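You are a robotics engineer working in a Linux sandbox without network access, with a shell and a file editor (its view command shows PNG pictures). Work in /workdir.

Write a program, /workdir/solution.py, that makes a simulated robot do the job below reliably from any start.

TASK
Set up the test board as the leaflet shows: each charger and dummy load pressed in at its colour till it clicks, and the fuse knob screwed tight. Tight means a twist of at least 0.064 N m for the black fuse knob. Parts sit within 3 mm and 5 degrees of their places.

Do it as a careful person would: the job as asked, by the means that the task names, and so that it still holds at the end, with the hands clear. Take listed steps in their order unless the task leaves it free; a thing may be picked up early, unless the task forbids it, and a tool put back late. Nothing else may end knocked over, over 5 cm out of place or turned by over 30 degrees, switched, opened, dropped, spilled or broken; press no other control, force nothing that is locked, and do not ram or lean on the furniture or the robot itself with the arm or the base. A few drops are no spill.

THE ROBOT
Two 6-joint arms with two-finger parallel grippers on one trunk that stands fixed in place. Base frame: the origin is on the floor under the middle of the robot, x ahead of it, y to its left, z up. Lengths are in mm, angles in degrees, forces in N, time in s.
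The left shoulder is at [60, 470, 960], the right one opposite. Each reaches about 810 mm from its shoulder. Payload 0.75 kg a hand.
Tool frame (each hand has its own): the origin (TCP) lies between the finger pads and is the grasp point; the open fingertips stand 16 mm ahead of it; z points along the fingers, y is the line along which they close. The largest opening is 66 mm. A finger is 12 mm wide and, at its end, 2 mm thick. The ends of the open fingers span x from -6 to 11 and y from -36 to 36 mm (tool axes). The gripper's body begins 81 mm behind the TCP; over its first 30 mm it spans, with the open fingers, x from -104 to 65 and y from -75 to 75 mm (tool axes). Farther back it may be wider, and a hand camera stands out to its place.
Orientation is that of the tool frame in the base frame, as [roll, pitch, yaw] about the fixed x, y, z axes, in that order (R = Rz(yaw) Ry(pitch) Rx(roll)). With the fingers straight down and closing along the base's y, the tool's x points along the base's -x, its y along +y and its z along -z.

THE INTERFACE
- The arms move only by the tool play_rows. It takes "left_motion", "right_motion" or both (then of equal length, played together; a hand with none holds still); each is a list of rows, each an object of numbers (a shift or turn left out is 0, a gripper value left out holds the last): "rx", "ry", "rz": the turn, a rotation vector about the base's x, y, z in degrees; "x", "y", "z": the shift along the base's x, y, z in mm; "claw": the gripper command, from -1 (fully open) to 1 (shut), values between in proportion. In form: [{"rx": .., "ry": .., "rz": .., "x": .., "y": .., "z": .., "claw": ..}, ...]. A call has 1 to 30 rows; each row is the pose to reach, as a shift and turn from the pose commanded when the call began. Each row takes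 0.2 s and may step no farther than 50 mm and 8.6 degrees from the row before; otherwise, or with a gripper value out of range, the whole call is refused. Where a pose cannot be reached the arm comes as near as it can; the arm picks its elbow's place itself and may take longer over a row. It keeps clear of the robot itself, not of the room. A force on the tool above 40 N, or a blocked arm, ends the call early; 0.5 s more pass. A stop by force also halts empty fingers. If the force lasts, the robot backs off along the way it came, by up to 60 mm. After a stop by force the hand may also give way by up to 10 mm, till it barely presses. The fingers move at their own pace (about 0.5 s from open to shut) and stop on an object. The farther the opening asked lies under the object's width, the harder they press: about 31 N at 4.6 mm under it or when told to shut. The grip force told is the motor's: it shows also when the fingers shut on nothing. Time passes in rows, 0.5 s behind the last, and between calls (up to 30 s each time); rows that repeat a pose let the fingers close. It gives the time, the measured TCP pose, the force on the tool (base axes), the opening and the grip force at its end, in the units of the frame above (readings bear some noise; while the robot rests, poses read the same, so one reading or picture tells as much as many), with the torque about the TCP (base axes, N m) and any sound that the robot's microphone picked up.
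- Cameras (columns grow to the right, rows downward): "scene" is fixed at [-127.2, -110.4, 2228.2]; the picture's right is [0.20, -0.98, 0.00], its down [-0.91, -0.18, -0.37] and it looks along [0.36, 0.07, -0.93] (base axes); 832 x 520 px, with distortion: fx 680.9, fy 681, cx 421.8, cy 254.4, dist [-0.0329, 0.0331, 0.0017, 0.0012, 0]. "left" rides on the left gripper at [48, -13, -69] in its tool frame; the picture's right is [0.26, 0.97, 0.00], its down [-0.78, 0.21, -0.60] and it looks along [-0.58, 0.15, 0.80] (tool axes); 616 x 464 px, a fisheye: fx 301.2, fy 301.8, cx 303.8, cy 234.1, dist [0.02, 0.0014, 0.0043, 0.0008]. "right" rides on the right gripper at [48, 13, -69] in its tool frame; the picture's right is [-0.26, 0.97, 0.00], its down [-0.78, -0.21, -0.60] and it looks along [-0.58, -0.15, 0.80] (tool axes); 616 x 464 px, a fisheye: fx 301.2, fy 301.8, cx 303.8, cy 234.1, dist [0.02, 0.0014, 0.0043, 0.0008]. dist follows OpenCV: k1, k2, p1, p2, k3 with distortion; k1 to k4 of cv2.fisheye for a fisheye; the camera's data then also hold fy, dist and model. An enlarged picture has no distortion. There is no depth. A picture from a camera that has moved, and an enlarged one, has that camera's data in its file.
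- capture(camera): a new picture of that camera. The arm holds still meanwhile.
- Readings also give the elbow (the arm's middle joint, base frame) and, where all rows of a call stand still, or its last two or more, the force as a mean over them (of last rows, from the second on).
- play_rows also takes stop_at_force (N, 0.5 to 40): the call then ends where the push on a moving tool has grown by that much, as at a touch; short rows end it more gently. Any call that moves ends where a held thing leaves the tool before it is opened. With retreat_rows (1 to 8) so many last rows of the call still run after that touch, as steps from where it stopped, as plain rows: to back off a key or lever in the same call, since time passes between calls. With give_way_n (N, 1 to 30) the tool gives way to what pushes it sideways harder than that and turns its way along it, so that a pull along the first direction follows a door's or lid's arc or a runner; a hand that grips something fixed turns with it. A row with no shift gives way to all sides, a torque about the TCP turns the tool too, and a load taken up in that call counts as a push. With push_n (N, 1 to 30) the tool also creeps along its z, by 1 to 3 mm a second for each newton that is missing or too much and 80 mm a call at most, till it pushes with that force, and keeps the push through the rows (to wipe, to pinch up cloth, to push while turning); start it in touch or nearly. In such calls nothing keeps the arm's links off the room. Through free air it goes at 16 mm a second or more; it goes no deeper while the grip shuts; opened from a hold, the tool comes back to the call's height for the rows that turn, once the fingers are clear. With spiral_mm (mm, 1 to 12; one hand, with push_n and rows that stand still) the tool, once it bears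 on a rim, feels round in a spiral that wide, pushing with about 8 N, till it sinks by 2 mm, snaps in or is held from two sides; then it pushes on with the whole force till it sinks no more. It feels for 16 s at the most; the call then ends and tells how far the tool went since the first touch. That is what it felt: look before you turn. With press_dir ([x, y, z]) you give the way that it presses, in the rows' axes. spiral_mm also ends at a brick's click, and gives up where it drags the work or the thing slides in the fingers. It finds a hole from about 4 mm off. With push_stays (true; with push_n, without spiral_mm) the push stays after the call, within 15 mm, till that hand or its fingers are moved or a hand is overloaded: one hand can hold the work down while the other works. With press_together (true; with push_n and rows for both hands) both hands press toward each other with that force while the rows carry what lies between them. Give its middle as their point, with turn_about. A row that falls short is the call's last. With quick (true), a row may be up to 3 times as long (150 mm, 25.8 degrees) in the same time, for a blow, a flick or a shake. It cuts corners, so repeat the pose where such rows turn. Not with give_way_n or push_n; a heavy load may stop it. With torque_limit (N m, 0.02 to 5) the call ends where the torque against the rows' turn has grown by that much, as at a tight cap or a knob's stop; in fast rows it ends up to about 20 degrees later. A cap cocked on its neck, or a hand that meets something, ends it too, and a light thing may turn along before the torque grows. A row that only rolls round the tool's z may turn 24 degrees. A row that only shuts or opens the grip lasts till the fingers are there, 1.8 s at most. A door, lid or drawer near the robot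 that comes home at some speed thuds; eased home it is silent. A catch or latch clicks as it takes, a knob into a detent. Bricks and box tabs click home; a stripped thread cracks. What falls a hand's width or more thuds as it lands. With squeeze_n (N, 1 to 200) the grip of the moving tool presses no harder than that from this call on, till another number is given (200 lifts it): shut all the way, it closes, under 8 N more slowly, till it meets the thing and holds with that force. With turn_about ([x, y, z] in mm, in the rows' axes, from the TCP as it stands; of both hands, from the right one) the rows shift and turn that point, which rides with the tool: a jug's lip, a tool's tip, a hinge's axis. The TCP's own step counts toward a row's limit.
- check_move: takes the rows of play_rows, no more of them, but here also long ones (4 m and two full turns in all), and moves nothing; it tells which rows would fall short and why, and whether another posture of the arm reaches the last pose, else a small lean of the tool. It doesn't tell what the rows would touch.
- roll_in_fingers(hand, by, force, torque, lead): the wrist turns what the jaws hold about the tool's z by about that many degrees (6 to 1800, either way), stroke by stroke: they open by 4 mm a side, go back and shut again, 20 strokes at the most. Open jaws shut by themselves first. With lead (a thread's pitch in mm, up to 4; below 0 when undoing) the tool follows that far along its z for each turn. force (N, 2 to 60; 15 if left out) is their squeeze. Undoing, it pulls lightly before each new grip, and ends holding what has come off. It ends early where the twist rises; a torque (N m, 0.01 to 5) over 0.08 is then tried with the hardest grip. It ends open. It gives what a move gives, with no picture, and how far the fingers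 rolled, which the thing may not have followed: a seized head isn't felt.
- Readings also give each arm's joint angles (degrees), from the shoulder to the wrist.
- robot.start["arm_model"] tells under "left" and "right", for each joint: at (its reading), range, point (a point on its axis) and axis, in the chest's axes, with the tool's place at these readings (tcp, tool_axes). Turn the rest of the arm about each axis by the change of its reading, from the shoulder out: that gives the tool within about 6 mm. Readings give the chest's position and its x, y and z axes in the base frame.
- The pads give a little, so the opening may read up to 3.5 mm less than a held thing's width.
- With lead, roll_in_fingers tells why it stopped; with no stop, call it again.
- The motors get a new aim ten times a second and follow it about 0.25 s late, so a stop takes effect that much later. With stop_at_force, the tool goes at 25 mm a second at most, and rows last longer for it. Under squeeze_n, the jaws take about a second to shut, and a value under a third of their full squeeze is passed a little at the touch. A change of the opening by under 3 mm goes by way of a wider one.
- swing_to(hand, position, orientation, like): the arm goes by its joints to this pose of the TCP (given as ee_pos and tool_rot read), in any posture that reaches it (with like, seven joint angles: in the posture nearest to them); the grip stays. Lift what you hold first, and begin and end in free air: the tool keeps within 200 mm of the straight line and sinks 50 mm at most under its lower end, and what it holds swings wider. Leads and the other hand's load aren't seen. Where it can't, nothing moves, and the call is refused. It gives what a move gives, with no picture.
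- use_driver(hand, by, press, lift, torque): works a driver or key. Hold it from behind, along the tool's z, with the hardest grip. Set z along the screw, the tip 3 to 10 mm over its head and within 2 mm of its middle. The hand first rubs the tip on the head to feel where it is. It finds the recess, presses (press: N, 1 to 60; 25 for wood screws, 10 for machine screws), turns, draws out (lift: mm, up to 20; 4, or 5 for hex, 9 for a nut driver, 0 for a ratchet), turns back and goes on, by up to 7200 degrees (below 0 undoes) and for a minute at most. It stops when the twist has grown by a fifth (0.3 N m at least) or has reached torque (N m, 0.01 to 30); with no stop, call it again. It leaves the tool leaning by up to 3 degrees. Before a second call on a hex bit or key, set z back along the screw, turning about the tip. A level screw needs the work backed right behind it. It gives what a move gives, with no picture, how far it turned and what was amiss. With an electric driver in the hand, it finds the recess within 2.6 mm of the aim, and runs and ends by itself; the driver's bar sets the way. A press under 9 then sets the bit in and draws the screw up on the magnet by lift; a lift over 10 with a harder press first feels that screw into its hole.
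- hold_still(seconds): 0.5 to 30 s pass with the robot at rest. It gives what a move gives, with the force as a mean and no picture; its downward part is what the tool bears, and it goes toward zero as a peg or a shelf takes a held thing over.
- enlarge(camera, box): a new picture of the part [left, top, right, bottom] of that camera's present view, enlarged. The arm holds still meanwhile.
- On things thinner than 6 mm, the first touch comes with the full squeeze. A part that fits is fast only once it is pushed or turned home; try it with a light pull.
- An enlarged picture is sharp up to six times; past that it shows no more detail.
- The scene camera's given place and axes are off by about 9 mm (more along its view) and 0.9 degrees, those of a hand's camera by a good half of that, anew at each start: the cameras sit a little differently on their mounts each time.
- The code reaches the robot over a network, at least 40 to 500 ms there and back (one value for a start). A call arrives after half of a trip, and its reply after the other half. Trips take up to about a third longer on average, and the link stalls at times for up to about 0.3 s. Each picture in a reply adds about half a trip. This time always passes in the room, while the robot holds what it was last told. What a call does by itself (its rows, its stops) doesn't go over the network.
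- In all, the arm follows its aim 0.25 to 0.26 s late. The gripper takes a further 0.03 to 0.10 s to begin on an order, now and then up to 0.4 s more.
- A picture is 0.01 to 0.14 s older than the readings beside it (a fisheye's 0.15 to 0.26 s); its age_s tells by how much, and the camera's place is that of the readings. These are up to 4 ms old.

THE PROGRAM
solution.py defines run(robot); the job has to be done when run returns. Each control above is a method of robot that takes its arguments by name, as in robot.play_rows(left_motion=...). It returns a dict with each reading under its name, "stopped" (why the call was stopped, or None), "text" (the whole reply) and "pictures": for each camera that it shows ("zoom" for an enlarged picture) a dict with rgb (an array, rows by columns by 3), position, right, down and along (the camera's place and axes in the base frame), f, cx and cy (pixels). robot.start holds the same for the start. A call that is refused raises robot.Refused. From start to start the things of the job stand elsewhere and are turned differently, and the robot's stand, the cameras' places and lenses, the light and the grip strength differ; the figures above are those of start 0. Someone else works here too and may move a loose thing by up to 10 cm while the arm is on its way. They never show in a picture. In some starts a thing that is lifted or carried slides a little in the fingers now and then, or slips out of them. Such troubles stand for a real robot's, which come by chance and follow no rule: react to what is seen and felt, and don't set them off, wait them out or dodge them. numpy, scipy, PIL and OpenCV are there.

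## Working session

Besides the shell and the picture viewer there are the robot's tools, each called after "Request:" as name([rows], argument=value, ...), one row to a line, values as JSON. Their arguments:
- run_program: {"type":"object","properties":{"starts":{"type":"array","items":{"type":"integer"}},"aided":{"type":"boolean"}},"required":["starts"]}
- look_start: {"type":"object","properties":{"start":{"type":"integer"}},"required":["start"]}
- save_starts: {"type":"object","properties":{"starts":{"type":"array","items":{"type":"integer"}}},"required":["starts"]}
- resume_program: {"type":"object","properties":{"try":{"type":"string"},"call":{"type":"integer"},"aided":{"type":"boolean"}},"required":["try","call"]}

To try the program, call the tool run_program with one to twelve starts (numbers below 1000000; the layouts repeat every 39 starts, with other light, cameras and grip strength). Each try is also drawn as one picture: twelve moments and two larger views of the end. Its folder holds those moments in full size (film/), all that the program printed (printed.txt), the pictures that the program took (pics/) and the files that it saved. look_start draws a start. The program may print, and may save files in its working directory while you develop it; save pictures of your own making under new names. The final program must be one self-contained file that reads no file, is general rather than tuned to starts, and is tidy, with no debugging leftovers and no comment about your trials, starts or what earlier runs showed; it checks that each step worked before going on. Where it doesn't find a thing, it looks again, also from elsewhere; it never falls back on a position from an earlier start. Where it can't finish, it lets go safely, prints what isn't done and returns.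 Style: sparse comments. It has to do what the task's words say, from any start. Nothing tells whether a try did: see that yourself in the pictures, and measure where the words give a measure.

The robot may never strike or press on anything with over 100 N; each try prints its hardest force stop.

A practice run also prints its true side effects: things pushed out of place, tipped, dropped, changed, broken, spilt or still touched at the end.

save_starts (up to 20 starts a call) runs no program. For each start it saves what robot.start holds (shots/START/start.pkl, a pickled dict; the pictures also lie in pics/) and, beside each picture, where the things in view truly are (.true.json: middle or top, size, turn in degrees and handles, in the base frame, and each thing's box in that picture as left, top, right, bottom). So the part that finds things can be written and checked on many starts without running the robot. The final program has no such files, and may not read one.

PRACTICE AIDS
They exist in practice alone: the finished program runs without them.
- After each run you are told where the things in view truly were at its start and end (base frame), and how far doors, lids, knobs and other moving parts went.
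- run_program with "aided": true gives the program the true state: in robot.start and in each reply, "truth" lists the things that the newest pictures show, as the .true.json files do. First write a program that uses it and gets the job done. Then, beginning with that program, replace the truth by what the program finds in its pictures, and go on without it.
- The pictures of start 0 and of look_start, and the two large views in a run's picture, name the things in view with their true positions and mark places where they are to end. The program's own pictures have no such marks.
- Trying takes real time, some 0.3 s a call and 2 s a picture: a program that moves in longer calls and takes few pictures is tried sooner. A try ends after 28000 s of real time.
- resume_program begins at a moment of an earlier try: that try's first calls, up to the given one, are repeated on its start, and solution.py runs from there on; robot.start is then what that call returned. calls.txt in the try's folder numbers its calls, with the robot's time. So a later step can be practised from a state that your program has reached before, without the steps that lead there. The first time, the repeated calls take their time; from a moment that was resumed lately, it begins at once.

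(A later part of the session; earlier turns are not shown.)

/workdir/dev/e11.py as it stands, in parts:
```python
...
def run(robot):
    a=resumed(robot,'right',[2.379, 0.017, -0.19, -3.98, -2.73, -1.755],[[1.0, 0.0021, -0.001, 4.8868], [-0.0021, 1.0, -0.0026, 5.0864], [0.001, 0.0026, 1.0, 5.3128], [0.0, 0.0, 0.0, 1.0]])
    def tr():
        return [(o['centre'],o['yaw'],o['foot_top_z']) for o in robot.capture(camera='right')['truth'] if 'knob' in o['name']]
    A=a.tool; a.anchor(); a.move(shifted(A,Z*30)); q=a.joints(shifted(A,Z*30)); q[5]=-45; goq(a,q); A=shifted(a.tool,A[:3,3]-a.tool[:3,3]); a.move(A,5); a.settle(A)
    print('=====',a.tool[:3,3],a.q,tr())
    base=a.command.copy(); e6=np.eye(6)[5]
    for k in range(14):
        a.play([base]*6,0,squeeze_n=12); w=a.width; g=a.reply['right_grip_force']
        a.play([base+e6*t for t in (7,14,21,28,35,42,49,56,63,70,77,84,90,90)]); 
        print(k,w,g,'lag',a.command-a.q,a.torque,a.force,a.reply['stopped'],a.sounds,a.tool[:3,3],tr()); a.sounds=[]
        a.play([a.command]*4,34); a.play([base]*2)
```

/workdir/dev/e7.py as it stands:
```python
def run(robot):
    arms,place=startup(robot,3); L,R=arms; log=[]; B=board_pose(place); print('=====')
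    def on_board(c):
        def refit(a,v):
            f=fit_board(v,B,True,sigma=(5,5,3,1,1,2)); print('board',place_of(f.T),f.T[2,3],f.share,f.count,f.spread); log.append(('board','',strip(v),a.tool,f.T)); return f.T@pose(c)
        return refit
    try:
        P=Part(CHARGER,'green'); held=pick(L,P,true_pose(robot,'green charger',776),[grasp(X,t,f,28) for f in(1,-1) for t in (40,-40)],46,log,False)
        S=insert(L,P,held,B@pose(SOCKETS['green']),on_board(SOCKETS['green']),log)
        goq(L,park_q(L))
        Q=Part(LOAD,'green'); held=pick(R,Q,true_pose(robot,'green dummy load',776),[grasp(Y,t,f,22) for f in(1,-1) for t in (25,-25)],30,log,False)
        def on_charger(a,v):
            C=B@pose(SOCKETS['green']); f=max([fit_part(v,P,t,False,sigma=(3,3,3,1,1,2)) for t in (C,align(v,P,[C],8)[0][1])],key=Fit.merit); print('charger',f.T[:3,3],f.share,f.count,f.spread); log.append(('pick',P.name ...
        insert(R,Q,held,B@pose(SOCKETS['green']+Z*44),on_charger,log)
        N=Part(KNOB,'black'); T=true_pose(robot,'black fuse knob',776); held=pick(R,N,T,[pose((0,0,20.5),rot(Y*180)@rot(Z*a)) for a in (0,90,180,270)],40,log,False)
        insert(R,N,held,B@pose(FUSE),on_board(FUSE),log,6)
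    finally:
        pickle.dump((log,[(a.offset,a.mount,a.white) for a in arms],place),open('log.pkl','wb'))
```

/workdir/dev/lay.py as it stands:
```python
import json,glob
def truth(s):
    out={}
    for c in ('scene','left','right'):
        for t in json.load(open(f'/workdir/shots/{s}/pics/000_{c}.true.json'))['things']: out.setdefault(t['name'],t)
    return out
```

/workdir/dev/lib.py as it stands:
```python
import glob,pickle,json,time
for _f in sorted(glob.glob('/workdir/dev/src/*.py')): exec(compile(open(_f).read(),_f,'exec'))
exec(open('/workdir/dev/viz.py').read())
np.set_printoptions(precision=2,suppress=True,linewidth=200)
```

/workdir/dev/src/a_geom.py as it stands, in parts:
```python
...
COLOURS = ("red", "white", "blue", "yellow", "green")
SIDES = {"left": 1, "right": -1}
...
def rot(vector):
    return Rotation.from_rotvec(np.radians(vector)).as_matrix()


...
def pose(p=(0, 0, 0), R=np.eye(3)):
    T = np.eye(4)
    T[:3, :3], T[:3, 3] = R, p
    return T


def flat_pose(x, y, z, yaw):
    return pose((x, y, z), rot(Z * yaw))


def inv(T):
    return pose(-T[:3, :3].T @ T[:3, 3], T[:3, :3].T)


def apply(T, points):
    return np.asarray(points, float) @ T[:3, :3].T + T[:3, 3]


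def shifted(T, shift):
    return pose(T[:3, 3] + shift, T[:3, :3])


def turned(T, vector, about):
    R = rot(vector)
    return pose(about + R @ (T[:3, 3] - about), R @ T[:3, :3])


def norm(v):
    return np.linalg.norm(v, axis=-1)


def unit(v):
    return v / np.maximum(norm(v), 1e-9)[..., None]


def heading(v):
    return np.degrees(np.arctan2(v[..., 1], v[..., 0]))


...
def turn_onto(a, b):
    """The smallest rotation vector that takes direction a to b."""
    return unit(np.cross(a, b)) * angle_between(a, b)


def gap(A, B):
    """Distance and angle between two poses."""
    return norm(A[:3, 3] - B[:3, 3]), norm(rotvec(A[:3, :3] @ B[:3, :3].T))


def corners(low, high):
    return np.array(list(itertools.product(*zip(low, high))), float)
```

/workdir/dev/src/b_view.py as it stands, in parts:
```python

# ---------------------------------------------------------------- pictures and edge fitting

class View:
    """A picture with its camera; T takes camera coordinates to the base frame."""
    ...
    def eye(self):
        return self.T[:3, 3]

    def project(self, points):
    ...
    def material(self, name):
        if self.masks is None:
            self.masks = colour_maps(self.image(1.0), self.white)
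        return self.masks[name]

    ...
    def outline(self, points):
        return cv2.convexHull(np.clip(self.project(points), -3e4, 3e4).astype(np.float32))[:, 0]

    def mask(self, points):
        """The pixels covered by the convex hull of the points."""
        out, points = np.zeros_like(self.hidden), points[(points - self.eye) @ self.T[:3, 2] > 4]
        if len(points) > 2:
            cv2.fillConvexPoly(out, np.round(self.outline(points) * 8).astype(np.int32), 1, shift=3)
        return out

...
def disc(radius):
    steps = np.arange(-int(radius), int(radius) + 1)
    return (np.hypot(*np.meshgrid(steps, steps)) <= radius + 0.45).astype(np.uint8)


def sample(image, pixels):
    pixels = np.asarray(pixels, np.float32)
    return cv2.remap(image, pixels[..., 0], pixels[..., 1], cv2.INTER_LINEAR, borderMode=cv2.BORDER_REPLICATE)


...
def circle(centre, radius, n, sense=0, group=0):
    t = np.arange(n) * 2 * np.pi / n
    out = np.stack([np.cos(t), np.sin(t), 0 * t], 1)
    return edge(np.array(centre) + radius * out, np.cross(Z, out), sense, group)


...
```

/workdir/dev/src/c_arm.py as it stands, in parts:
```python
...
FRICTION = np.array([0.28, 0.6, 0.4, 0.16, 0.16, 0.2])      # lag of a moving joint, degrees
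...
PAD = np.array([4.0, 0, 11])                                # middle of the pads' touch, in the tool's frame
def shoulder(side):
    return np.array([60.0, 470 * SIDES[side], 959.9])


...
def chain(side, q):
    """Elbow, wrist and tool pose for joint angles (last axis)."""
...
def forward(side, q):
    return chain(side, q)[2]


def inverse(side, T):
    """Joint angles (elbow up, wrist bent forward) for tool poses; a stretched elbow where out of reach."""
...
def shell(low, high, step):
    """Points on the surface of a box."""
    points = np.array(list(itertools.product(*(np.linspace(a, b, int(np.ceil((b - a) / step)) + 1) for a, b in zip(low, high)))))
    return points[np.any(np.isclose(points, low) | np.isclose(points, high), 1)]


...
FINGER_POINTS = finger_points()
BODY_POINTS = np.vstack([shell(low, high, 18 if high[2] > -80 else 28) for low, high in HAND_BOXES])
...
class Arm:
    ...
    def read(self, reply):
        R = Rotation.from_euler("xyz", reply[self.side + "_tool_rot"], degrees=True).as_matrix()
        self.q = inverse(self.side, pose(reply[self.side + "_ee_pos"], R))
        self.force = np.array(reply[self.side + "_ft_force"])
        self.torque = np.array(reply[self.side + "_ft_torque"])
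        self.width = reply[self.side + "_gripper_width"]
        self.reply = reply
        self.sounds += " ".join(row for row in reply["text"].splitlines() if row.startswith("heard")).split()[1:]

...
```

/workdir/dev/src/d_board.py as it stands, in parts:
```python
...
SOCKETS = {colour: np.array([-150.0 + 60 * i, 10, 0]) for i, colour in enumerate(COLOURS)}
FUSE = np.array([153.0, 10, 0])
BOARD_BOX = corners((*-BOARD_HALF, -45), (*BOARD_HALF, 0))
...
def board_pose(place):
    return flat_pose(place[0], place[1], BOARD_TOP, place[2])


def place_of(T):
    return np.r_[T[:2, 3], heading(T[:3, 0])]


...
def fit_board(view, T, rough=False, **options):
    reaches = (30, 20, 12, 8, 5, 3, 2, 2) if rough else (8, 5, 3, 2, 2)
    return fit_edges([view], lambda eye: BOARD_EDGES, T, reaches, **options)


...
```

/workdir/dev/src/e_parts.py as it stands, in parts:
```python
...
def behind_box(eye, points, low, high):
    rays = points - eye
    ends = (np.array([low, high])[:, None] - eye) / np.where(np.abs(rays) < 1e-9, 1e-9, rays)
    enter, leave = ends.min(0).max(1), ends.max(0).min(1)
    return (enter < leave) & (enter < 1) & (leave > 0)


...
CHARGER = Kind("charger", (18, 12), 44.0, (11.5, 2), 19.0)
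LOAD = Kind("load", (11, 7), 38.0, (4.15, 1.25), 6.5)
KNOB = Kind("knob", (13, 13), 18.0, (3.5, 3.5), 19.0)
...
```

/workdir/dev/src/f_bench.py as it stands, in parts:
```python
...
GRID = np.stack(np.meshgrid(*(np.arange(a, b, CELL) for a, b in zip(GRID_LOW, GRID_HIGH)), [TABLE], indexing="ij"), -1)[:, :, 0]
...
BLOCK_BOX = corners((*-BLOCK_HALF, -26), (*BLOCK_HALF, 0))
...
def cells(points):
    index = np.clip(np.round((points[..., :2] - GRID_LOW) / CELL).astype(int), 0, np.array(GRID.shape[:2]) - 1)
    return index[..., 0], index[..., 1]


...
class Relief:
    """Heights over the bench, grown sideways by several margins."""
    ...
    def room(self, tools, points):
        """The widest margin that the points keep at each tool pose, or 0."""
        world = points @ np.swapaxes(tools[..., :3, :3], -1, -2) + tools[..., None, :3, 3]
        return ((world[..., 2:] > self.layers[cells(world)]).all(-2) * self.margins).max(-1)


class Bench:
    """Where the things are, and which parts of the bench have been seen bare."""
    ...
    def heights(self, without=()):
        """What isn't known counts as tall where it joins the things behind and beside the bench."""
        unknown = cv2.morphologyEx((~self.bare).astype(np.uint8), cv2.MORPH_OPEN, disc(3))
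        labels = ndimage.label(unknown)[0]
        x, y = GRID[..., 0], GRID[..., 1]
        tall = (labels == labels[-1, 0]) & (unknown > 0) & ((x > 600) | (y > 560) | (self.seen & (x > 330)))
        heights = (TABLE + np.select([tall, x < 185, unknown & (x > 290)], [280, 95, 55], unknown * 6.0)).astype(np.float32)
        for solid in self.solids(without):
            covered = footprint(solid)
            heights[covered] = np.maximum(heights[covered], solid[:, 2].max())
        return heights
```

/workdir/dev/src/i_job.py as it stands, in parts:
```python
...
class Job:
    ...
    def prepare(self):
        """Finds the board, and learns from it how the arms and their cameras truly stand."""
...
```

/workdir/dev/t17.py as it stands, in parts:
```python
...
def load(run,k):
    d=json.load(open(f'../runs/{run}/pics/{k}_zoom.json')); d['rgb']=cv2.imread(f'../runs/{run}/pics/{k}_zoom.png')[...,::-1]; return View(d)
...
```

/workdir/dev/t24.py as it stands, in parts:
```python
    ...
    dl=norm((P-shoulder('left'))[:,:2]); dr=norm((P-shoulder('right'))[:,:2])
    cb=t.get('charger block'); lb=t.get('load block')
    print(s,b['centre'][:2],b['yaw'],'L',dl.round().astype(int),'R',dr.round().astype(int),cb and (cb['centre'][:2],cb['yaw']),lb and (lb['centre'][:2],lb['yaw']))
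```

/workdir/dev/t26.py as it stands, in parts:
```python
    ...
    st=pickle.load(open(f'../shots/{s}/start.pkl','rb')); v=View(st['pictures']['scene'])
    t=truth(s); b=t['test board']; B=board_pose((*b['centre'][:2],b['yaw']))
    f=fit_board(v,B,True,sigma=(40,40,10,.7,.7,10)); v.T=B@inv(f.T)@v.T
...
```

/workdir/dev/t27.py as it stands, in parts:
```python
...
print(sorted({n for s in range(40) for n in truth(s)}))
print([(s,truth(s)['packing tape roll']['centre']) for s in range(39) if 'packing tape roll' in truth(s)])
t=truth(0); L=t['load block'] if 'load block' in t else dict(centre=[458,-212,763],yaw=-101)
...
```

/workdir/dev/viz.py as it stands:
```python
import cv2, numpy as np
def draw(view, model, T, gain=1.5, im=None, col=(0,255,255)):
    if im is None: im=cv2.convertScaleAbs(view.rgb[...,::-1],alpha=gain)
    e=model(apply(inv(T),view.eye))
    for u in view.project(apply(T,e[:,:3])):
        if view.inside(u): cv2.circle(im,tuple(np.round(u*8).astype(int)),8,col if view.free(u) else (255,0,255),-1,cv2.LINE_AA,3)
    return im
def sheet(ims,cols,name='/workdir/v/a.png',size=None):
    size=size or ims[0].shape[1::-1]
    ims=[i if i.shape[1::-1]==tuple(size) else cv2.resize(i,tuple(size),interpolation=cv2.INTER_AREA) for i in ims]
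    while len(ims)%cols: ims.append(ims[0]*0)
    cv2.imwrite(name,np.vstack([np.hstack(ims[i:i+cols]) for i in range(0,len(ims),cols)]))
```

```bash
cd /workdir/dev
python3 - <<'E'
s=open('src/f_bench.py').read()
s=s.replace("unknown = cv2.morphologyEx((~self.bare).astype(np.uint8), cv2.MORPH_OPEN, disc(3))","unknown = cv2.morphologyEx((~self.bare).astype(np.uint8), cv2.MORPH_OPEN, disc(3)) > 0")
s=s.replace("& (unknown > 0) &","& unknown &")
open('src/f_bench.py','w').write(s)
E
cat > mock.py <<'E'
exec(open('/workdir/dev/lay.py').read())
PAINT=dict(bench=(150,98,22),block=(150,125,100),grey=(60,75,95),white=(170,190,212),red=(170,30,36),green=(20,130,55),blue=(20,60,200),yellow=(170,155,22),black=(24,28,33),metal=(190,200,210),fin=(120,90,30),wall=(100,115,135))
def layout(s):
    t=truth(s); out={}
    for k in range(s,1000,39):
        if k!=s and glob.glob(f'/workdir/shots/{k}'): t={**truth(k),**t}
    b=t['test board']; out['board']=board_pose((*b['centre'][:2],b['yaw']))
    L=[t[c+' dummy load'] for c in COLOURS]; yaw=L[0]['yaw']; g,y=np.array(t['green dummy load']['centre']),np.array(t['yellow dummy load']['centre'])
    out['blocks']=[flat_pose(*((g+y)/2)[:2],776,yaw)]
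    cb=t['charger block']; out['blocks'].append(flat_pose(*cb['centre'][:2],776,cb['yaw']))
    sh=np.array(t['charger block']['centre'][:2])
    out['roll']=flat_pose(*t['packing tape roll']['centre'][:2],798,0) if 'packing tape roll' in t else None
    out['parts']={}
    for n,o in t.items():
        K=CHARGER if n.endswith(' charger') else LOAD if 'dummy' in n else KNOB if 'knob' in n else None
        if K is None: continue
        R=rot(Z*o['yaw']); c=np.array(o['centre'],float)
        if o['tilt']:
            R=R@(rot(Y*o['tilt']) if abs(c[2]-768)<1.5 and K is CHARGER else rot(X*o['tilt']*(1 if o['tilt']!=90 or (s+len(n))%2 else -1)))
        out['parts'][n.split()[0]+' '+K.name]=[K,n.split()[0],pose(c-R@(Z*(K.height-K.stem)/2),R)]
    return out
def ground_of(s,W):
    import os; f=f'/workdir/dev/cache_g{s}.npy'
    if os.path.exists(f): return np.load(f)
    st=pickle.load(open(f'/workdir/shots/{s}/start.pkl','rb')); v=View(st['pictures']['scene']); B=W['board']
    fit=fit_board(v,B,True,sigma=(40,40,10,.7,.7,10))
    if fit.share>.6 and gap(fit.T,B)[0]<45: v.T=B@inv(fit.T)@v.T
    m=v.material('bench').astype(np.uint8)
    for P in [apply(B,BOARD_BOX)]+[apply(T,BLOCK_BOX) for T in W['blocks']]+[apply(T,K.hull) for K,c,T in W['parts'].values()]: m|=cv2.dilate(v.mask(P),disc(4))
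    g=sample(m,v.project(GRID))>0; x,y=GRID[...,0],GRID[...,1]
    g=cv2.morphologyEx(g.astype(np.uint8),cv2.MORPH_CLOSE,disc(3))>0
    left=W['blocks'][1][1,3]; ys=GRID[0,:,1][g[(x[:,0]>260)&(x[:,0]<700)].mean(0)>.25]; lo=max(ys.min(),-660); hi=min(max(ys.max(),600),lo+1200)
    front=250 if W['blocks'][1][0,3]>590 else 200
    back=np.array([GRID[np.nonzero(g[:,j])[0].max(),0,0] if g[:,j].any() else 0 for j in range(g.shape[1])]); back=np.maximum(ndimage.median_filter(back,15),610)
    g=(x>front)&(x<back)&(y>lo)&(y<hi); np.save(f,g); return g
class Refused(Exception): pass
class Mock:
    Refused=Refused
    def __init__(s,lay,seed=0,events=()):
        s.rng=np.random.default_rng(seed+lay); s.W=layout(lay); s.ground=ground_of(lay,s.W); s.lay=lay
        st=pickle.load(open(f'/workdir/shots/{lay}/start.pkl','rb')); s.start=st; s.q={}; s.cmd={}; s.w={}; s.off={}; s.cam={}; s.hold={}; s.time=0; s.calls=0; s.pics=0; s.snapped=set(); s.turn=0; s.hits=[]; s.events=dict(events); s.squeeze=200; s.carried=0
        for side in SIDES:
            R=Rotation.from_euler('xyz',st[side+'_tool_rot'],degrees=True).as_matrix(); T=pose(st[side+'_ee_pos'],R)
            s.q[side]=inverse(side,T); s.cmd[side]=s.q[side].copy(); s.w[side]=66.; s.hold[side]=None
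            s.off[side]=s.rng.normal(size=6)*(1.5,.2,.2,2,2,2); s.cam[side]=(inv(T)@View(st['pictures'][side]).T,pose(s.rng.normal(size=3)*3,rot(s.rng.normal(size=3)*.2)))
        s.heard=[]; s.twist=0
    def tool(s,side): return forward(side,s.q[side]+s.off[side])
    def reply(s,stopped=None):
        s.calls+=1; r=dict(stopped=stopped,time_s=s.time,text=('heard: '+' '.join(s.heard)) if s.heard else '',pictures={}); s.heard=[]
        for side in SIDES:
            T=forward(side,s.q[side]); r[side+'_ee_pos']=T[:3,3].round(1).tolist(); r[side+'_tool_rot']=Rotation.from_matrix(T[:3,:3]).as_euler('xyz',degrees=True).round(1).tolist()
            r[side+'_ft_force']=[0,0,0]; r[side+'_ft_torque']=[0,0,s.twist]; r[side+'_gripper_width']=s.w[side]-(1 if s.hold[side] else 0); r[side+'_grip_force']=0
        return r
    def swing_to(s,hand,position,orientation,like=None):
        s.cmd[hand]=s.q[hand].copy(); return s.reply()
    def hold_still(s,seconds): return s.reply()
    def seat(s,name):
        K,c,T=s.W['parts'][name]; B=s.W['board']
        return B@pose(FUSE if K is KNOB else SOCKETS[c]+Z*44*(K is LOAD))
    def check(s,side):
        pts=apply(s.tool(side),np.vstack([(FINGER_POINTS+Y*s.w[side]/2)*(1,k,1) for k in(1,-1)]+[BODY_POINTS*(.94,.94,1)])); h=s.hold[side]
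        if h: K,c,T=s.W['parts'][h[0]]; pts=np.vstack([pts,apply(T,shell(K.low+1.5,K.high-1.5,9))])
        if pts[:,2].min()<750: s.hits.append('table')
        if (~s.ground[cells(pts)]&(pts[:,0]>600)&(pts[:,2]<1000)).any(): s.hits.append('clutter')
        things=[(n,T,K.low*(.75 if K is KNOB else 1),K.high*((.75,.75,1) if K is KNOB else 1)) for n,(K,c,T) in s.W['parts'].items() if not h or n!=h[0]]+[('block',T,*BLOCK_BOX[[0,-1]]) for T in s.W['blocks']]
        if s.w[side]>3 or h: things.append(('board',s.W['board'],*BOARD_BOX[[0,-1]]))
        for n,T,lo,hi in things:
            p=apply(inv(T),pts)
            if np.all((p>lo+.7)&(p<hi-.7),1).any(): s.hits.append(n)
    def drop(s,side,scatter=0):
        name=s.hold[side][0]; s.hold[side]=None; K,c,T=s.W['parts'][name]
        if scatter:
            for _ in range(500):
                p=T[:2,3]+s.rng.normal(size=2)*(scatter+_); t=Bench(); t.board,t.blocks,t.roll=s.W['board'],s.W['blocks'],s.W['roll']
                for P in t.parts: P.T=s.W['parts'][P.name][2] if P.name!=name else None
                t.bare=s.ground
                if Relief(t.heights(),(44,)).room(pose((*p,755)),np.zeros((1,3))): break
            R=rot(Z*s.rng.uniform(0,360))@rot(X*90); s.W['parts'][name][2]=pose(np.r_[p,750+K.half[1]]-R@K.middle,R)
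        elif gap(T,s.seat(name))[0]>8: s.W['parts'][name][2]=shifted(T,Z*(750-apply(T,K.hull)[:,2].min()))
    def step(s,side,cmd,claw):
        old=s.q[side]; s.cmd[side]=cmd; out=norm((chain(side,cmd)[1]-shoulder(side))[:2])/400-1
        aim=cmd+np.array([0,.68*out+.5,.3,0,0,0]); f=FRICTION*(1,1+.6*out,1,1,1,1); q=np.clip(old,aim-f,aim+f); q=q+(q!=old)*s.rng.normal(size=6)*.03
        s.q[side]=q; h=s.hold[side]
        if h:
            K,c,T0=s.W['parts'][h[0]]; T=s.tool(side)@h[1]; S=s.seat(h[0]); e=inv(S)@T; inside=K.stem-(inv(S)@T0)[2,3]>2 and norm((inv(S)@T0)[:2,3])<3
            if K is KNOB and inside and abs(q[5]-old[5])>2:
                s.turn+=q[5]-old[5]; s.twist=.25 if s.turn>735 else .1; s.turn=min(s.turn,736); s.W['parts'][h[0]][2]=shifted(S,Z*4*(1-s.turn/736)); h[1]=inv(s.tool(side))@s.W['parts'][h[0]][2]
            else:
                if norm(e[:2,3])<20 and e[2,3]<K.stem:
                    ok=inside or norm(apply(e,K.tip)[:2])<1.4; floor=(4*(1-s.turn/736) if K is KNOB else 0) if ok else K.stem
                    if ok and e[2,3]<-6 and K is not KNOB and h[0] not in s.snapped: s.snapped.add(h[0]); s.heard.append('snap')
                    if ok: yaw=heading(e[:3,0]); T=S@flat_pose(0,0,max(e[2,3],floor),yaw if K is KNOB else 180*round(yaw/180))
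                    else: T=shifted(T,Z*(floor-e[2,3]))
                    s.q[side]=inverse(side,T@inv(h[1]))-s.off[side]
                s.W['parts'][h[0]][2]=T; s.carried+=1
                if s.events.get(s.carried)=='slip': s.drop(side,40); return 'the held thing has left the hand'
                if s.events.get(s.carried)=='slide': h[1]=turned(shifted(h[1],Z*2),Y*12,PAD)
        if claw is not None:
            w=(1-claw)/2*66
            if h and w>s.w[side]+1: s.drop(side)
            elif h: w=s.w[side]
            elif w<s.w[side]:
                for n,(K,c,T) in s.W['parts'].items():
                    H=inv(s.tool(side))@T; p=apply(inv(H),PAD); k=np.abs(H[1,:3]).argmax()
                    if np.all((p>K.low-1)&(p<K.high+1)) and w<2*K.half[min(k,1)]:
                        w=2*K.half[min(k,1)]; y=unit(H[1,:3]*(1,1,0)) @ H[:3,:3].T if K is KNOB else H[:3,k]*np.sign(H[1,k]); H=turned(H,turn_onto(y,Y),PAD); H[1,3]-=apply(H,K.middle)[1]; s.hold[side]=[n,H]
            s.w[side]=w
        s.check(side)
    def play_rows(s,left_motion=None,right_motion=None,**o):
        M={k:m for k,m in (('left',left_motion),('right',right_motion)) if m}; T0={k:forward(k,s.cmd[k]) for k in M}; s.twist=0
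        for i in range(len(left_motion or right_motion)):
            s.time+=.2
            for k,m in M.items():
                r=m[i]; T=pose(T0[k][:3,3]+(r['x'],r['y'],r['z']),rot([r['rx'],r['ry'],r['rz']])@T0[k][:3,:3]); d,a=gap(T,forward(k,s.cmd[k]))
                if d>50 or a>8.6 or len(m)>30: raise Refused('row too long')
                stop=s.step(k,inverse(k,T),r.get('claw'))
                if stop: return s.reply(stop)
        s.time+=.8; return s.reply()
    def enlarge(s,camera,box):
        s.pics+=1; lens=s.start['pictures'][camera]; l,t,r,b=box; k=min(616/(r-l),464/(b-t)); size=np.round(np.array([r-l,b-t])*k).astype(int)
        d=(np.array([l+r,t+b])/2-(lens['cx'],lens['cy']))/lens['f']; R=rot(np.degrees(np.r_[-d[1],d[0],0]))
        told=s.cam[camera][0]@pose(R=R); f=size[0]/2/np.tan((r-l)/2/lens['f'])
        def pic(T,rgb,m=1): return dict(rgb=rgb,f=f*m,cx=size[0]*m/2-.5,cy=size[1]*m/2-.5,position=T[:3,3],right=T[:3,0],down=T[:3,1],along=T[:3,2])
        v=View(pic(s.tool(camera)@s.cam[camera][1]@told,np.zeros((size[1]*2,size[0]*2,3),np.uint8),2)); im=s.render(v,camera)
        im=cv2.resize(im,tuple(size),interpolation=cv2.INTER_AREA); im=np.clip(cv2.GaussianBlur(im,(0,0),.6)+s.rng.normal(size=im.shape)*1.5,0,255).astype(np.uint8)
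        out=s.reply(); out['pictures']['zoom']=pic(forward(camera,s.q[camera])@told,im); s.last=im; return out
    def render(s,v,side):
        u=np.stack(np.meshgrid(np.arange(0,v.size[0],2),np.arange(0,v.size[1],2)),-1); rays=np.dstack([(u-v.centre)/v.f,np.ones(u.shape[:2])])@v.T[:3,:3].T
        p=v.eye+rays*((750-v.eye[2])/np.minimum(rays[...,2:],-1e-3)); im=np.where(s.ground[cells(p)][...,None],PAINT['bench'],PAINT['wall']).astype(np.uint8); im=cv2.resize(im,tuple(v.size))
        def poly(P,c,k=1):
            P=P[(P-v.eye)@v.T[:3,2]>3]
            if len(P)>2: cv2.fillConvexPoly(im,np.round(v.outline(P)*8).astype(np.int32),tuple(float(a*k) for a in PAINT[c]),shift=3)
        def box(T,lo,hi,c):
            C=corners(lo,hi); e=apply(inv(T),v.eye)
            for k in range(3):
                for b,sg in ((lo,-1),(hi,1)):
                    if (e[k]-b[k])*sg>0: poly(apply(T,C[C[:,k]==b[k]]),c,.72+.28*T[2,k]*sg+.08*T[0,k]*sg)
        def rod(T,foot,r,l,c):
            A=[apply(T,circle(np.array(foot)+Z*z,r,28)[:,:3]) for z in(0,l)]; poly(np.vstack(A),c,.7); e=apply(inv(T),v.eye)[2]-foot[2]
            if e>l or e<0: poly(A[int(e>l)],c)
        flat=lambda T,c,h,col:poly(apply(T,corners(c-(*h,0),c+(*h,0))),col); dot=lambda T,c,r,col:poly(apply(T,circle(c,r,20)[:,:3]),col)
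        def board(B):
            box(B,*BOARD_BOX[[0,-1]],'grey'); dot(B,FUSE,15.8,'black')
            for c,k in SOCKETS.items(): flat(B,k-.11*Y,(24.26,20.3),'white'); flat(B,k-36.13*Y,(24.49,7.5),c); dot(B,k-9.5*X,3.15,'black'); dot(B,k+9.5*X,3.15,'black')
        def part(K,c,T):
            e=apply(inv(T),v.eye); z=T[2,3]; sunk=T[2,2]>.95 and apply(T,K.tip)[2]<775 and z>772 or T[2,2]>.95 and gap(T,s.seat(c+' '+K.name))[0]<5
            def stem():
                if sunk: return
                if K is CHARGER: [rod(T,X*x+K.tip,2,19,'metal') for x in(-9.5,9.5)]
                elif K is LOAD: box(T,*K.stem_box[[0,-1]],'metal')
                else: rod(T,K.tip,2.5,11,'metal'); rod(T,-8*Z,5,8,'fin')
            if e[2]>0: stem()
            if K is KNOB: rod(T,Z*0,13,18,c)
            elif K is CHARGER:
                box(T,K.low,K.high,c)
                if e[2]>44: flat(T,Z*44,(6.6,3.3),'grey')
            else:
                L=[(0,12,c),(34,38,c)]+[(z-.7,z+.7,'fin') for z in range(15,32,4)]; box(T,np.array([-9,-5,12.]),np.array([9,5,34.]),'black')
                for a,b,col in sorted(L,key=lambda l:-abs(l[0]-e[2])): box(T,np.r_[-K.half,a],np.r_[K.half,b],col)
            if e[2]<=0: stem()
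        items=[(0,lambda T=T:box(T,*BLOCK_BOX[[0,-1]],'block'),apply(T,BLOCK_BOX),T,BLOCK_BOX) for T in s.W['blocks']]+[(0,lambda:board(s.W['board']),None,s.W['board'],BOARD_BOX)]
        if s.W['roll'] is not None: R=s.W['roll']; items.append((0,lambda:(rod(R,-48*Z,60,48,'yellow'),dot(R,Z*0,38,'wall'),dot(R,-Z*20,25,'bench')),None,R,corners((-45,-45,-48),(45,45,0))))
        ps=sorted(s.W['parts'].values(),key=lambda p:-norm(apply(p[2],p[0].middle)-v.eye)); under=lambda p:any(behind_box(apply(inv(T),v.eye),apply(inv(T)@p[2],p[0].body*(.9,.9,.8)+Z*3),*b[[0,-1]]).any() for _,_,_,T,b in items)
        for p in ps:
            if under(p): part(*p)
        for it in items: it[1]()
        for p in ps:
            if not under(p): part(*p)
        for k in(1,-1): poly(apply(s.tool(side),(FINGER_POINTS+Y*s.w[side]/2)*(1,k,1)),'black',1.3)
        return im
E
cat > t29.py <<'E'
exec(open('lib.py').read()); exec(open('mock.py').read())
r=Mock(2); t=time.time(); job=Job(r); views,S,cost=job.prepare(); print(time.time()-t,r.calls,r.pics,set(r.hits),cost,len(S),place_of(job.bench.board),place_of(r.W['board']))
for a in job.arms: print(a.offset-r.off[a.side])
sheet([v.rgb[...,::-1]//(1+v.hidden[...,None]) for v in views+[s[1] for s in S]],4,size=(400,301))
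E
python3 t29.py
```

```text
25.87724542617798 35 12 set() 21.567908404248662 8 [ 404.73   38.28 -130.95] [ 405.   38. -131.]
[ 0.01  0.14 -0.1   0.01  0.08 -0.16]
[ 0.03 -0.14  0.06  0.02 -0.03 -0.37]
```

```bash
cd /workdir; ls; ls dev dev/src; wc -l dev/src/*
```

```text
__pycache__
dev
pics
runs
shots
solution.py
start0
v
dev:
base0.py
build.sh
cache_g2.npy
cal2.pkl
e1.py
e10.py
e11.py
e12.py
e13.py
e14.py
e15.py
e16.py
e2.py
e3.py
e4.py
e5.py
e6.py
e7.py
e8.py
e9.py
kin0.py
lay.py
lib.py
mock.py
out.sh
reach.py
show.py
src
t1.py
t10.py
t11.py
t12.py
t13.py
t14.py
t15.py
t16.py
t17.py
t18.py
t19.py
t2.py
t20.py
t21.py
t22.py
t23.py
t24.py
t25.py
t26.py
t27.py
t28.py
t29.py
t3.py
t4.py
t4b.py
t5.py
t6.py
t7.py
t8.py
t9.py
viz.py
x_common.py
x_log.py
x_res.py

dev/src:
a_geom.py
b_view.py
c_arm.py
d_board.py
e_parts.py
f_bench.py
i_job.py
   90 dev/src/a_geom.py
  199 dev/src/b_view.py
  284 dev/src/c_arm.py
  126 dev/src/d_board.py
  162 dev/src/e_parts.py
   72 dev/src/f_bench.py
  110 dev/src/i_job.py
 1043 total
```

```bash
cd /workdir/dev; cat src/a_geom.py src/b_view.py
```

```text
"""Sets up the charger test board: chargers first, then dummy loads, then the fuse knob."""
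import copy
import itertools

import cv2
import numpy as np
from scipy import ndimage
from scipy.optimize import least_squares
from scipy.spatial.transform import Rotation

X, Y, Z = np.eye(3)
TABLE = 750.0
COLOURS = ("red", "white", "blue", "yellow", "green")
SIDES = {"left": 1, "right": -1}


class Trouble(Exception):
    """A step did not work and may be tried again."""


# ---------------------------------------------------------------- geometry

def rot(vector):
    return Rotation.from_rotvec(np.radians(vector)).as_matrix()


def rotvec(R):
    return np.degrees(Rotation.from_matrix(R).as_rotvec())


def pose(p=(0, 0, 0), R=np.eye(3)):
    T = np.eye(4)
    T[:3, :3], T[:3, 3] = R, p
    return T


def flat_pose(x, y, z, yaw):
    return pose((x, y, z), rot(Z * yaw))


def inv(T):
    return pose(-T[:3, :3].T @ T[:3, 3], T[:3, :3].T)


def apply(T, points):
    return np.asarray(points, float) @ T[:3, :3].T + T[:3, 3]


def shifted(T, shift):
    return pose(T[:3, 3] + shift, T[:3, :3])


def turned(T, vector, about):
    R = rot(vector)
    return pose(about + R @ (T[:3, 3] - about), R @ T[:3, :3])


def norm(v):
    return np.linalg.norm(v, axis=-1)


def unit(v):
    return v / np.maximum(norm(v), 1e-9)[..., None]


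def heading(v):
    return np.degrees(np.arctan2(v[..., 1], v[..., 0]))


def wrap(angle):
    return (angle + 180) % 360 - 180


def angle_between(a, b):
    return np.degrees(np.arccos(np.clip(unit(a) @ unit(b), -1, 1)))


def turn_onto(a, b):
    """The smallest rotation vector that takes direction a to b."""
    return unit(np.cross(a, b)) * angle_between(a, b)


def gap(A, B):
    """Distance and angle between two poses."""
    return norm(A[:3, 3] - B[:3, 3]), norm(rotvec(A[:3, :3] @ B[:3, :3].T))


def corners(low, high):
    return np.array(list(itertools.product(*zip(low, high))), float)


# ---------------------------------------------------------------- pictures and edge fitting

class View:
    """A picture with its camera; T takes camera coordinates to the base frame."""

    def __init__(self, picture, T=None, white=None):
        self.rgb = np.ascontiguousarray(picture["rgb"])
        self.size = np.array(self.rgb.shape[1::-1])
        self.f = np.array([picture["f"], picture.get("fy", picture["f"])], float)
        self.centre = np.array([picture["cx"], picture["cy"]], float)
        self.dist = None if picture.get("dist") is None else np.array(picture["dist"])
        self.fisheye = picture.get("model") == "fisheye"
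        axes = np.array([picture["right"], picture["down"], picture["along"]]).T
        self.T = pose(picture["position"], Rotation.from_matrix(axes).as_matrix()) if T is None else T
        self.white, self.blurred, self.masks = white, {}, None
        self.hidden = np.zeros(self.rgb.shape[:2], np.uint8)

    @property
    def eye(self):
        return self.T[:3, 3]

    def project(self, points):
        c = (np.asarray(points, float) - self.eye) @ self.T[:3, :3]
        xy = c[..., :2] / np.maximum(c[..., 2:], 1.0)
        if self.dist is not None:
            k, r = self.dist, np.maximum(norm(xy), 1e-9)[..., None]
            if self.fisheye:
                t = np.arctan(r)
                xy = xy / r * t * (1 + k[0] * t ** 2 + k[1] * t ** 4 + k[2] * t ** 6 + k[3] * t ** 8)
            else:
                r = np.minimum(r, 1.2)
                xy = xy * (1 + k[0] * r ** 2 + k[1] * r ** 4 + 2 * (xy @ k[[3, 2]])[..., None]) + r ** 2 * k[[3, 2]]
        return xy * self.f + self.centre

    def ray(self, pixel):
        """The direction of a pixel of an enlarged picture."""
        return unit(self.T[:3, :3] @ np.append((np.asarray(pixel) - self.centre) / self.f, 1))

    def on_level(self, pixel, z):
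        ray = self.ray(pixel)
        return self.eye + ray * (z - self.eye[2]) / ray[2]

    def scale(self, point):
        """Pixels per millimetre at a point."""
        return self.f[0] / max((point - self.eye) @ self.T[:3, 2], 10)

    def inside(self, pixels, margin=2):
        return np.all((pixels >= margin) & (pixels <= self.size - 1 - margin), axis=-1)

    def image(self, sigma):
        if sigma not in self.blurred:
            self.blurred[sigma] = cv2.GaussianBlur(self.rgb.astype(np.float32), (0, 0), sigma)
        return self.blurred[sigma]

    def material(self, name):
        if self.masks is None:
            self.masks = colour_maps(self.image(1.0), self.white)
        return self.masks[name]

    def stencil(self, name):
        """The same view, showing nothing but one material."""
        other = copy.copy(self)
        other.rgb, other.blurred = np.dstack([cv2.medianBlur(self.material(name) * np.uint8(100), 3)] * 3), {}
        return other

    def unhidden(self):
        other = copy.copy(self)
        other.hidden = np.zeros_like(self.hidden)
        return other

    def outline(self, points):
        return cv2.convexHull(np.clip(self.project(points), -3e4, 3e4).astype(np.float32))[:, 0]

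    def mask(self, points):
        """The pixels covered by the convex hull of the points."""
        out, points = np.zeros_like(self.hidden), points[(points - self.eye) @ self.T[:3, 2] > 4]
        if len(points) > 2:
            cv2.fillConvexPoly(out, np.round(self.outline(points) * 8).astype(np.int32), 1, shift=3)
        return out

    def hide(self, points, grow=3):
        self.hidden = self.hidden | cv2.dilate(self.mask(points), disc(grow))

    def free(self, pixels):
        index = np.clip(np.round(pixels).astype(int), 0, self.size - 1)
        return self.inside(pixels) & (self.hidden[index[..., 1], index[..., 0]] == 0)


def disc(radius):
    steps = np.arange(-int(radius), int(radius) + 1)
    return (np.hypot(*np.meshgrid(steps, steps)) <= radius + 0.45).astype(np.uint8)


def sample(image, pixels):
    pixels = np.asarray(pixels, np.float32)
    return cv2.remap(image, pixels[..., 0], pixels[..., 1], cv2.INTER_LINEAR, borderMode=cv2.BORDER_REPLICATE)


# An edge is an array of rows: point, tangent, sense, group. Seen from outside, the sense is
# +1 where the left of the tangent is brighter, -1 where it is darker, and 0 where either may be.

def edge(points, tangents, sense=0, group=0):
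    points = np.asarray(points, float)
    rest = np.broadcast_to([sense, group], (len(points), 2))
    return np.hstack([points, unit(np.broadcast_to(tangents, points.shape).astype(float)), rest])


def line(a, b, step, sense=0, group=0):
    a, b = np.array(a, float), np.array(b, float)
    n = max(2, int(norm(b - a) / step))
    return edge(a + (np.arange(n)[:, None] + 0.5) / n * (b - a), b - a, sense, group)


def circle(centre, radius, n, sense=0, group=0):
    t = np.arange(n) * 2 * np.pi / n
    out = np.stack([np.cos(t), np.sin(t), 0 * t], 1)
    return edge(np.array(centre) + radius * out, np.cross(Z, out), sense, group)


def rectangle(centre, half, corner, step, sense=0, group=0):
    ends = np.array(centre) + np.array([(-1, -1, 0), (1, -1, 0), (1, 1, 0), (-1, 1, 0)]) * (*half, 0)
    return np.vstack([line(a + unit(b - a) * corner, b - unit(b - a) * corner, step, sense, group)
                      for a, b in zip(ends, np.roll(ends, -1, 0))])


def measure(view, edges, T, reach):
    """Looks across each edge point for the nearest strong step in the picture."""
    points = apply(T, edges[:, :3])
    pixels = view.project(points)
    along = view.project(points + 0.1 * edges[:, 3:6] @ T[:3, :3].T) - pixels
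    normals = unit(along)[:, ::-1] * (1, -1)
    seen = view.free(pixels) & (norm(along) > 1e-3) & ((points - view.eye) @ view.T[:3, 2] > 10)
    edges, pixels, normals, along = edges[seen], pixels[seen], normals[seen], unit(along[seen])
    if len(edges) < 3:
        return edges[:0], pixels[:0], normals[:0], np.zeros(0)
    offsets = np.arange(-np.ceil(reach) - 2, np.ceil(reach) + 3)
    across = pixels[:, None] + offsets[:, None] * normals[:, None]
    image = view.image(0.8 if reach < 6 else 1.5)
    profile = sum(sample(image, across + k * along[:, None]) for k in (-1.5, 0, 1.5)) / 3
    step = (profile[:, 2:] - profile[:, :-2]) / 2
    size = norm(step)
    size = np.where(edges[:, 6:7] * step.sum(2) < 0, 0, size) * view.free(across[:, 1:-1])
    offsets = offsets[1:-1]
    peaks = (size[:, 1:-1] >= size[:, :-2]) & (size[:, 1:-1] > size[:, 2:])
    merit = peaks * np.sqrt(size[:, 1:-1]) * np.exp(-0.5 * (offsets[1:-1] / reach) ** 2)
    i, k = np.arange(len(edges)), merit.argmax(1) + 1
    before, top, after = size[i, k - 1], size[i, k], size[i, k + 1]
    offset = offsets[k] + np.clip(0.5 * (before - after) / np.minimum(before - 2 * top + after, -1e-6), -1, 1)
    strength = np.where(merit.max(1) > 0, top, 0)
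    return edges, pixels + offset[:, None] * normals, normals, strength


class Fit:
    """A pose found in pictures, with the share of edge points that agree with it."""

    def __init__(self, T, hits, groups, spread):
        self.T, self.hits, self.groups, self.spread = T, hits, groups, spread
        self.count = int(hits.sum())
        self.share = self.count / max(len(hits), 1)

    def merit(self):
        return self.count * self.share

    def share_of(self, group):
        chosen = self.groups == group
        return self.hits[chosen].mean() if chosen.sum() >= 3 else np.nan


def fit_edges(views, model, T, reaches=(12, 8, 5, 3, 2, 2), sigma=(20, 20, 20, 10, 10, 10), prior=None, axes=np.eye(3)):
    """Moves the model's pose till its edges lie on those of the pictures.

    model(eye) gives the edges seen from a point of the model's frame. sigma tells how far the pose
    may differ from the prior, as shifts along and turns about the given axes."""
    prior = T if prior is None else prior
    basis = np.kron(np.eye(2), axes.T) / np.array(sigma, float)[:, None]
    for reach in reaches:
        found = [measure(v, model(apply(inv(T), v.eye)), T, reach) for v in views]
        strength = np.concatenate([m[3] for m in found])
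        trust = np.clip((strength - 0.8) / 3, 0, 1)
        if len(trust) < 6:
            return Fit(T, np.zeros(1, bool), np.zeros(1), np.full(6, 99.0))
        for width in (1.2, 0.8, 0.6):
            J, miss = [], []
            for view, (edges, targets, normals, _) in zip(views, found):
                points = apply(T, edges[:, :3])
                pixels = view.project(points)
                slope = np.stack([((view.project(points + 0.05 * a) - pixels) * normals).sum(1) for a in np.eye(3)], 1) / 0.05
                J.append(np.hstack([slope, np.radians(np.cross(points - T[:3, 3], slope))]))
                miss.append(((targets - pixels) * normals).sum(1))
            J, miss = np.vstack(J), np.concatenate(miss)
            weight = trust * np.clip(1 - (miss / (width * reach + 0.4)) ** 2, 0, 1) ** 2 / (0.7 + 0.3 * reach) ** 2
            back = np.r_[prior[:3, 3] - T[:3, 3], rotvec(prior[:3, :3] @ T[:3, :3].T)]
            H = J.T @ (J * weight[:, None]) + basis.T @ basis
            step = np.linalg.solve(H, J.T @ (weight * miss) + basis.T @ basis @ back)
            T = pose(T[:3, 3] + step[:3], rot(step[3:]) @ T[:3, :3])
    hits = (np.abs(miss - J @ step) < 1.3) & (trust > 0.15)
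    return Fit(T, hits, np.concatenate([m[0][:, 7] for m in found]), np.sqrt(np.diag(np.linalg.inv(H))))
```

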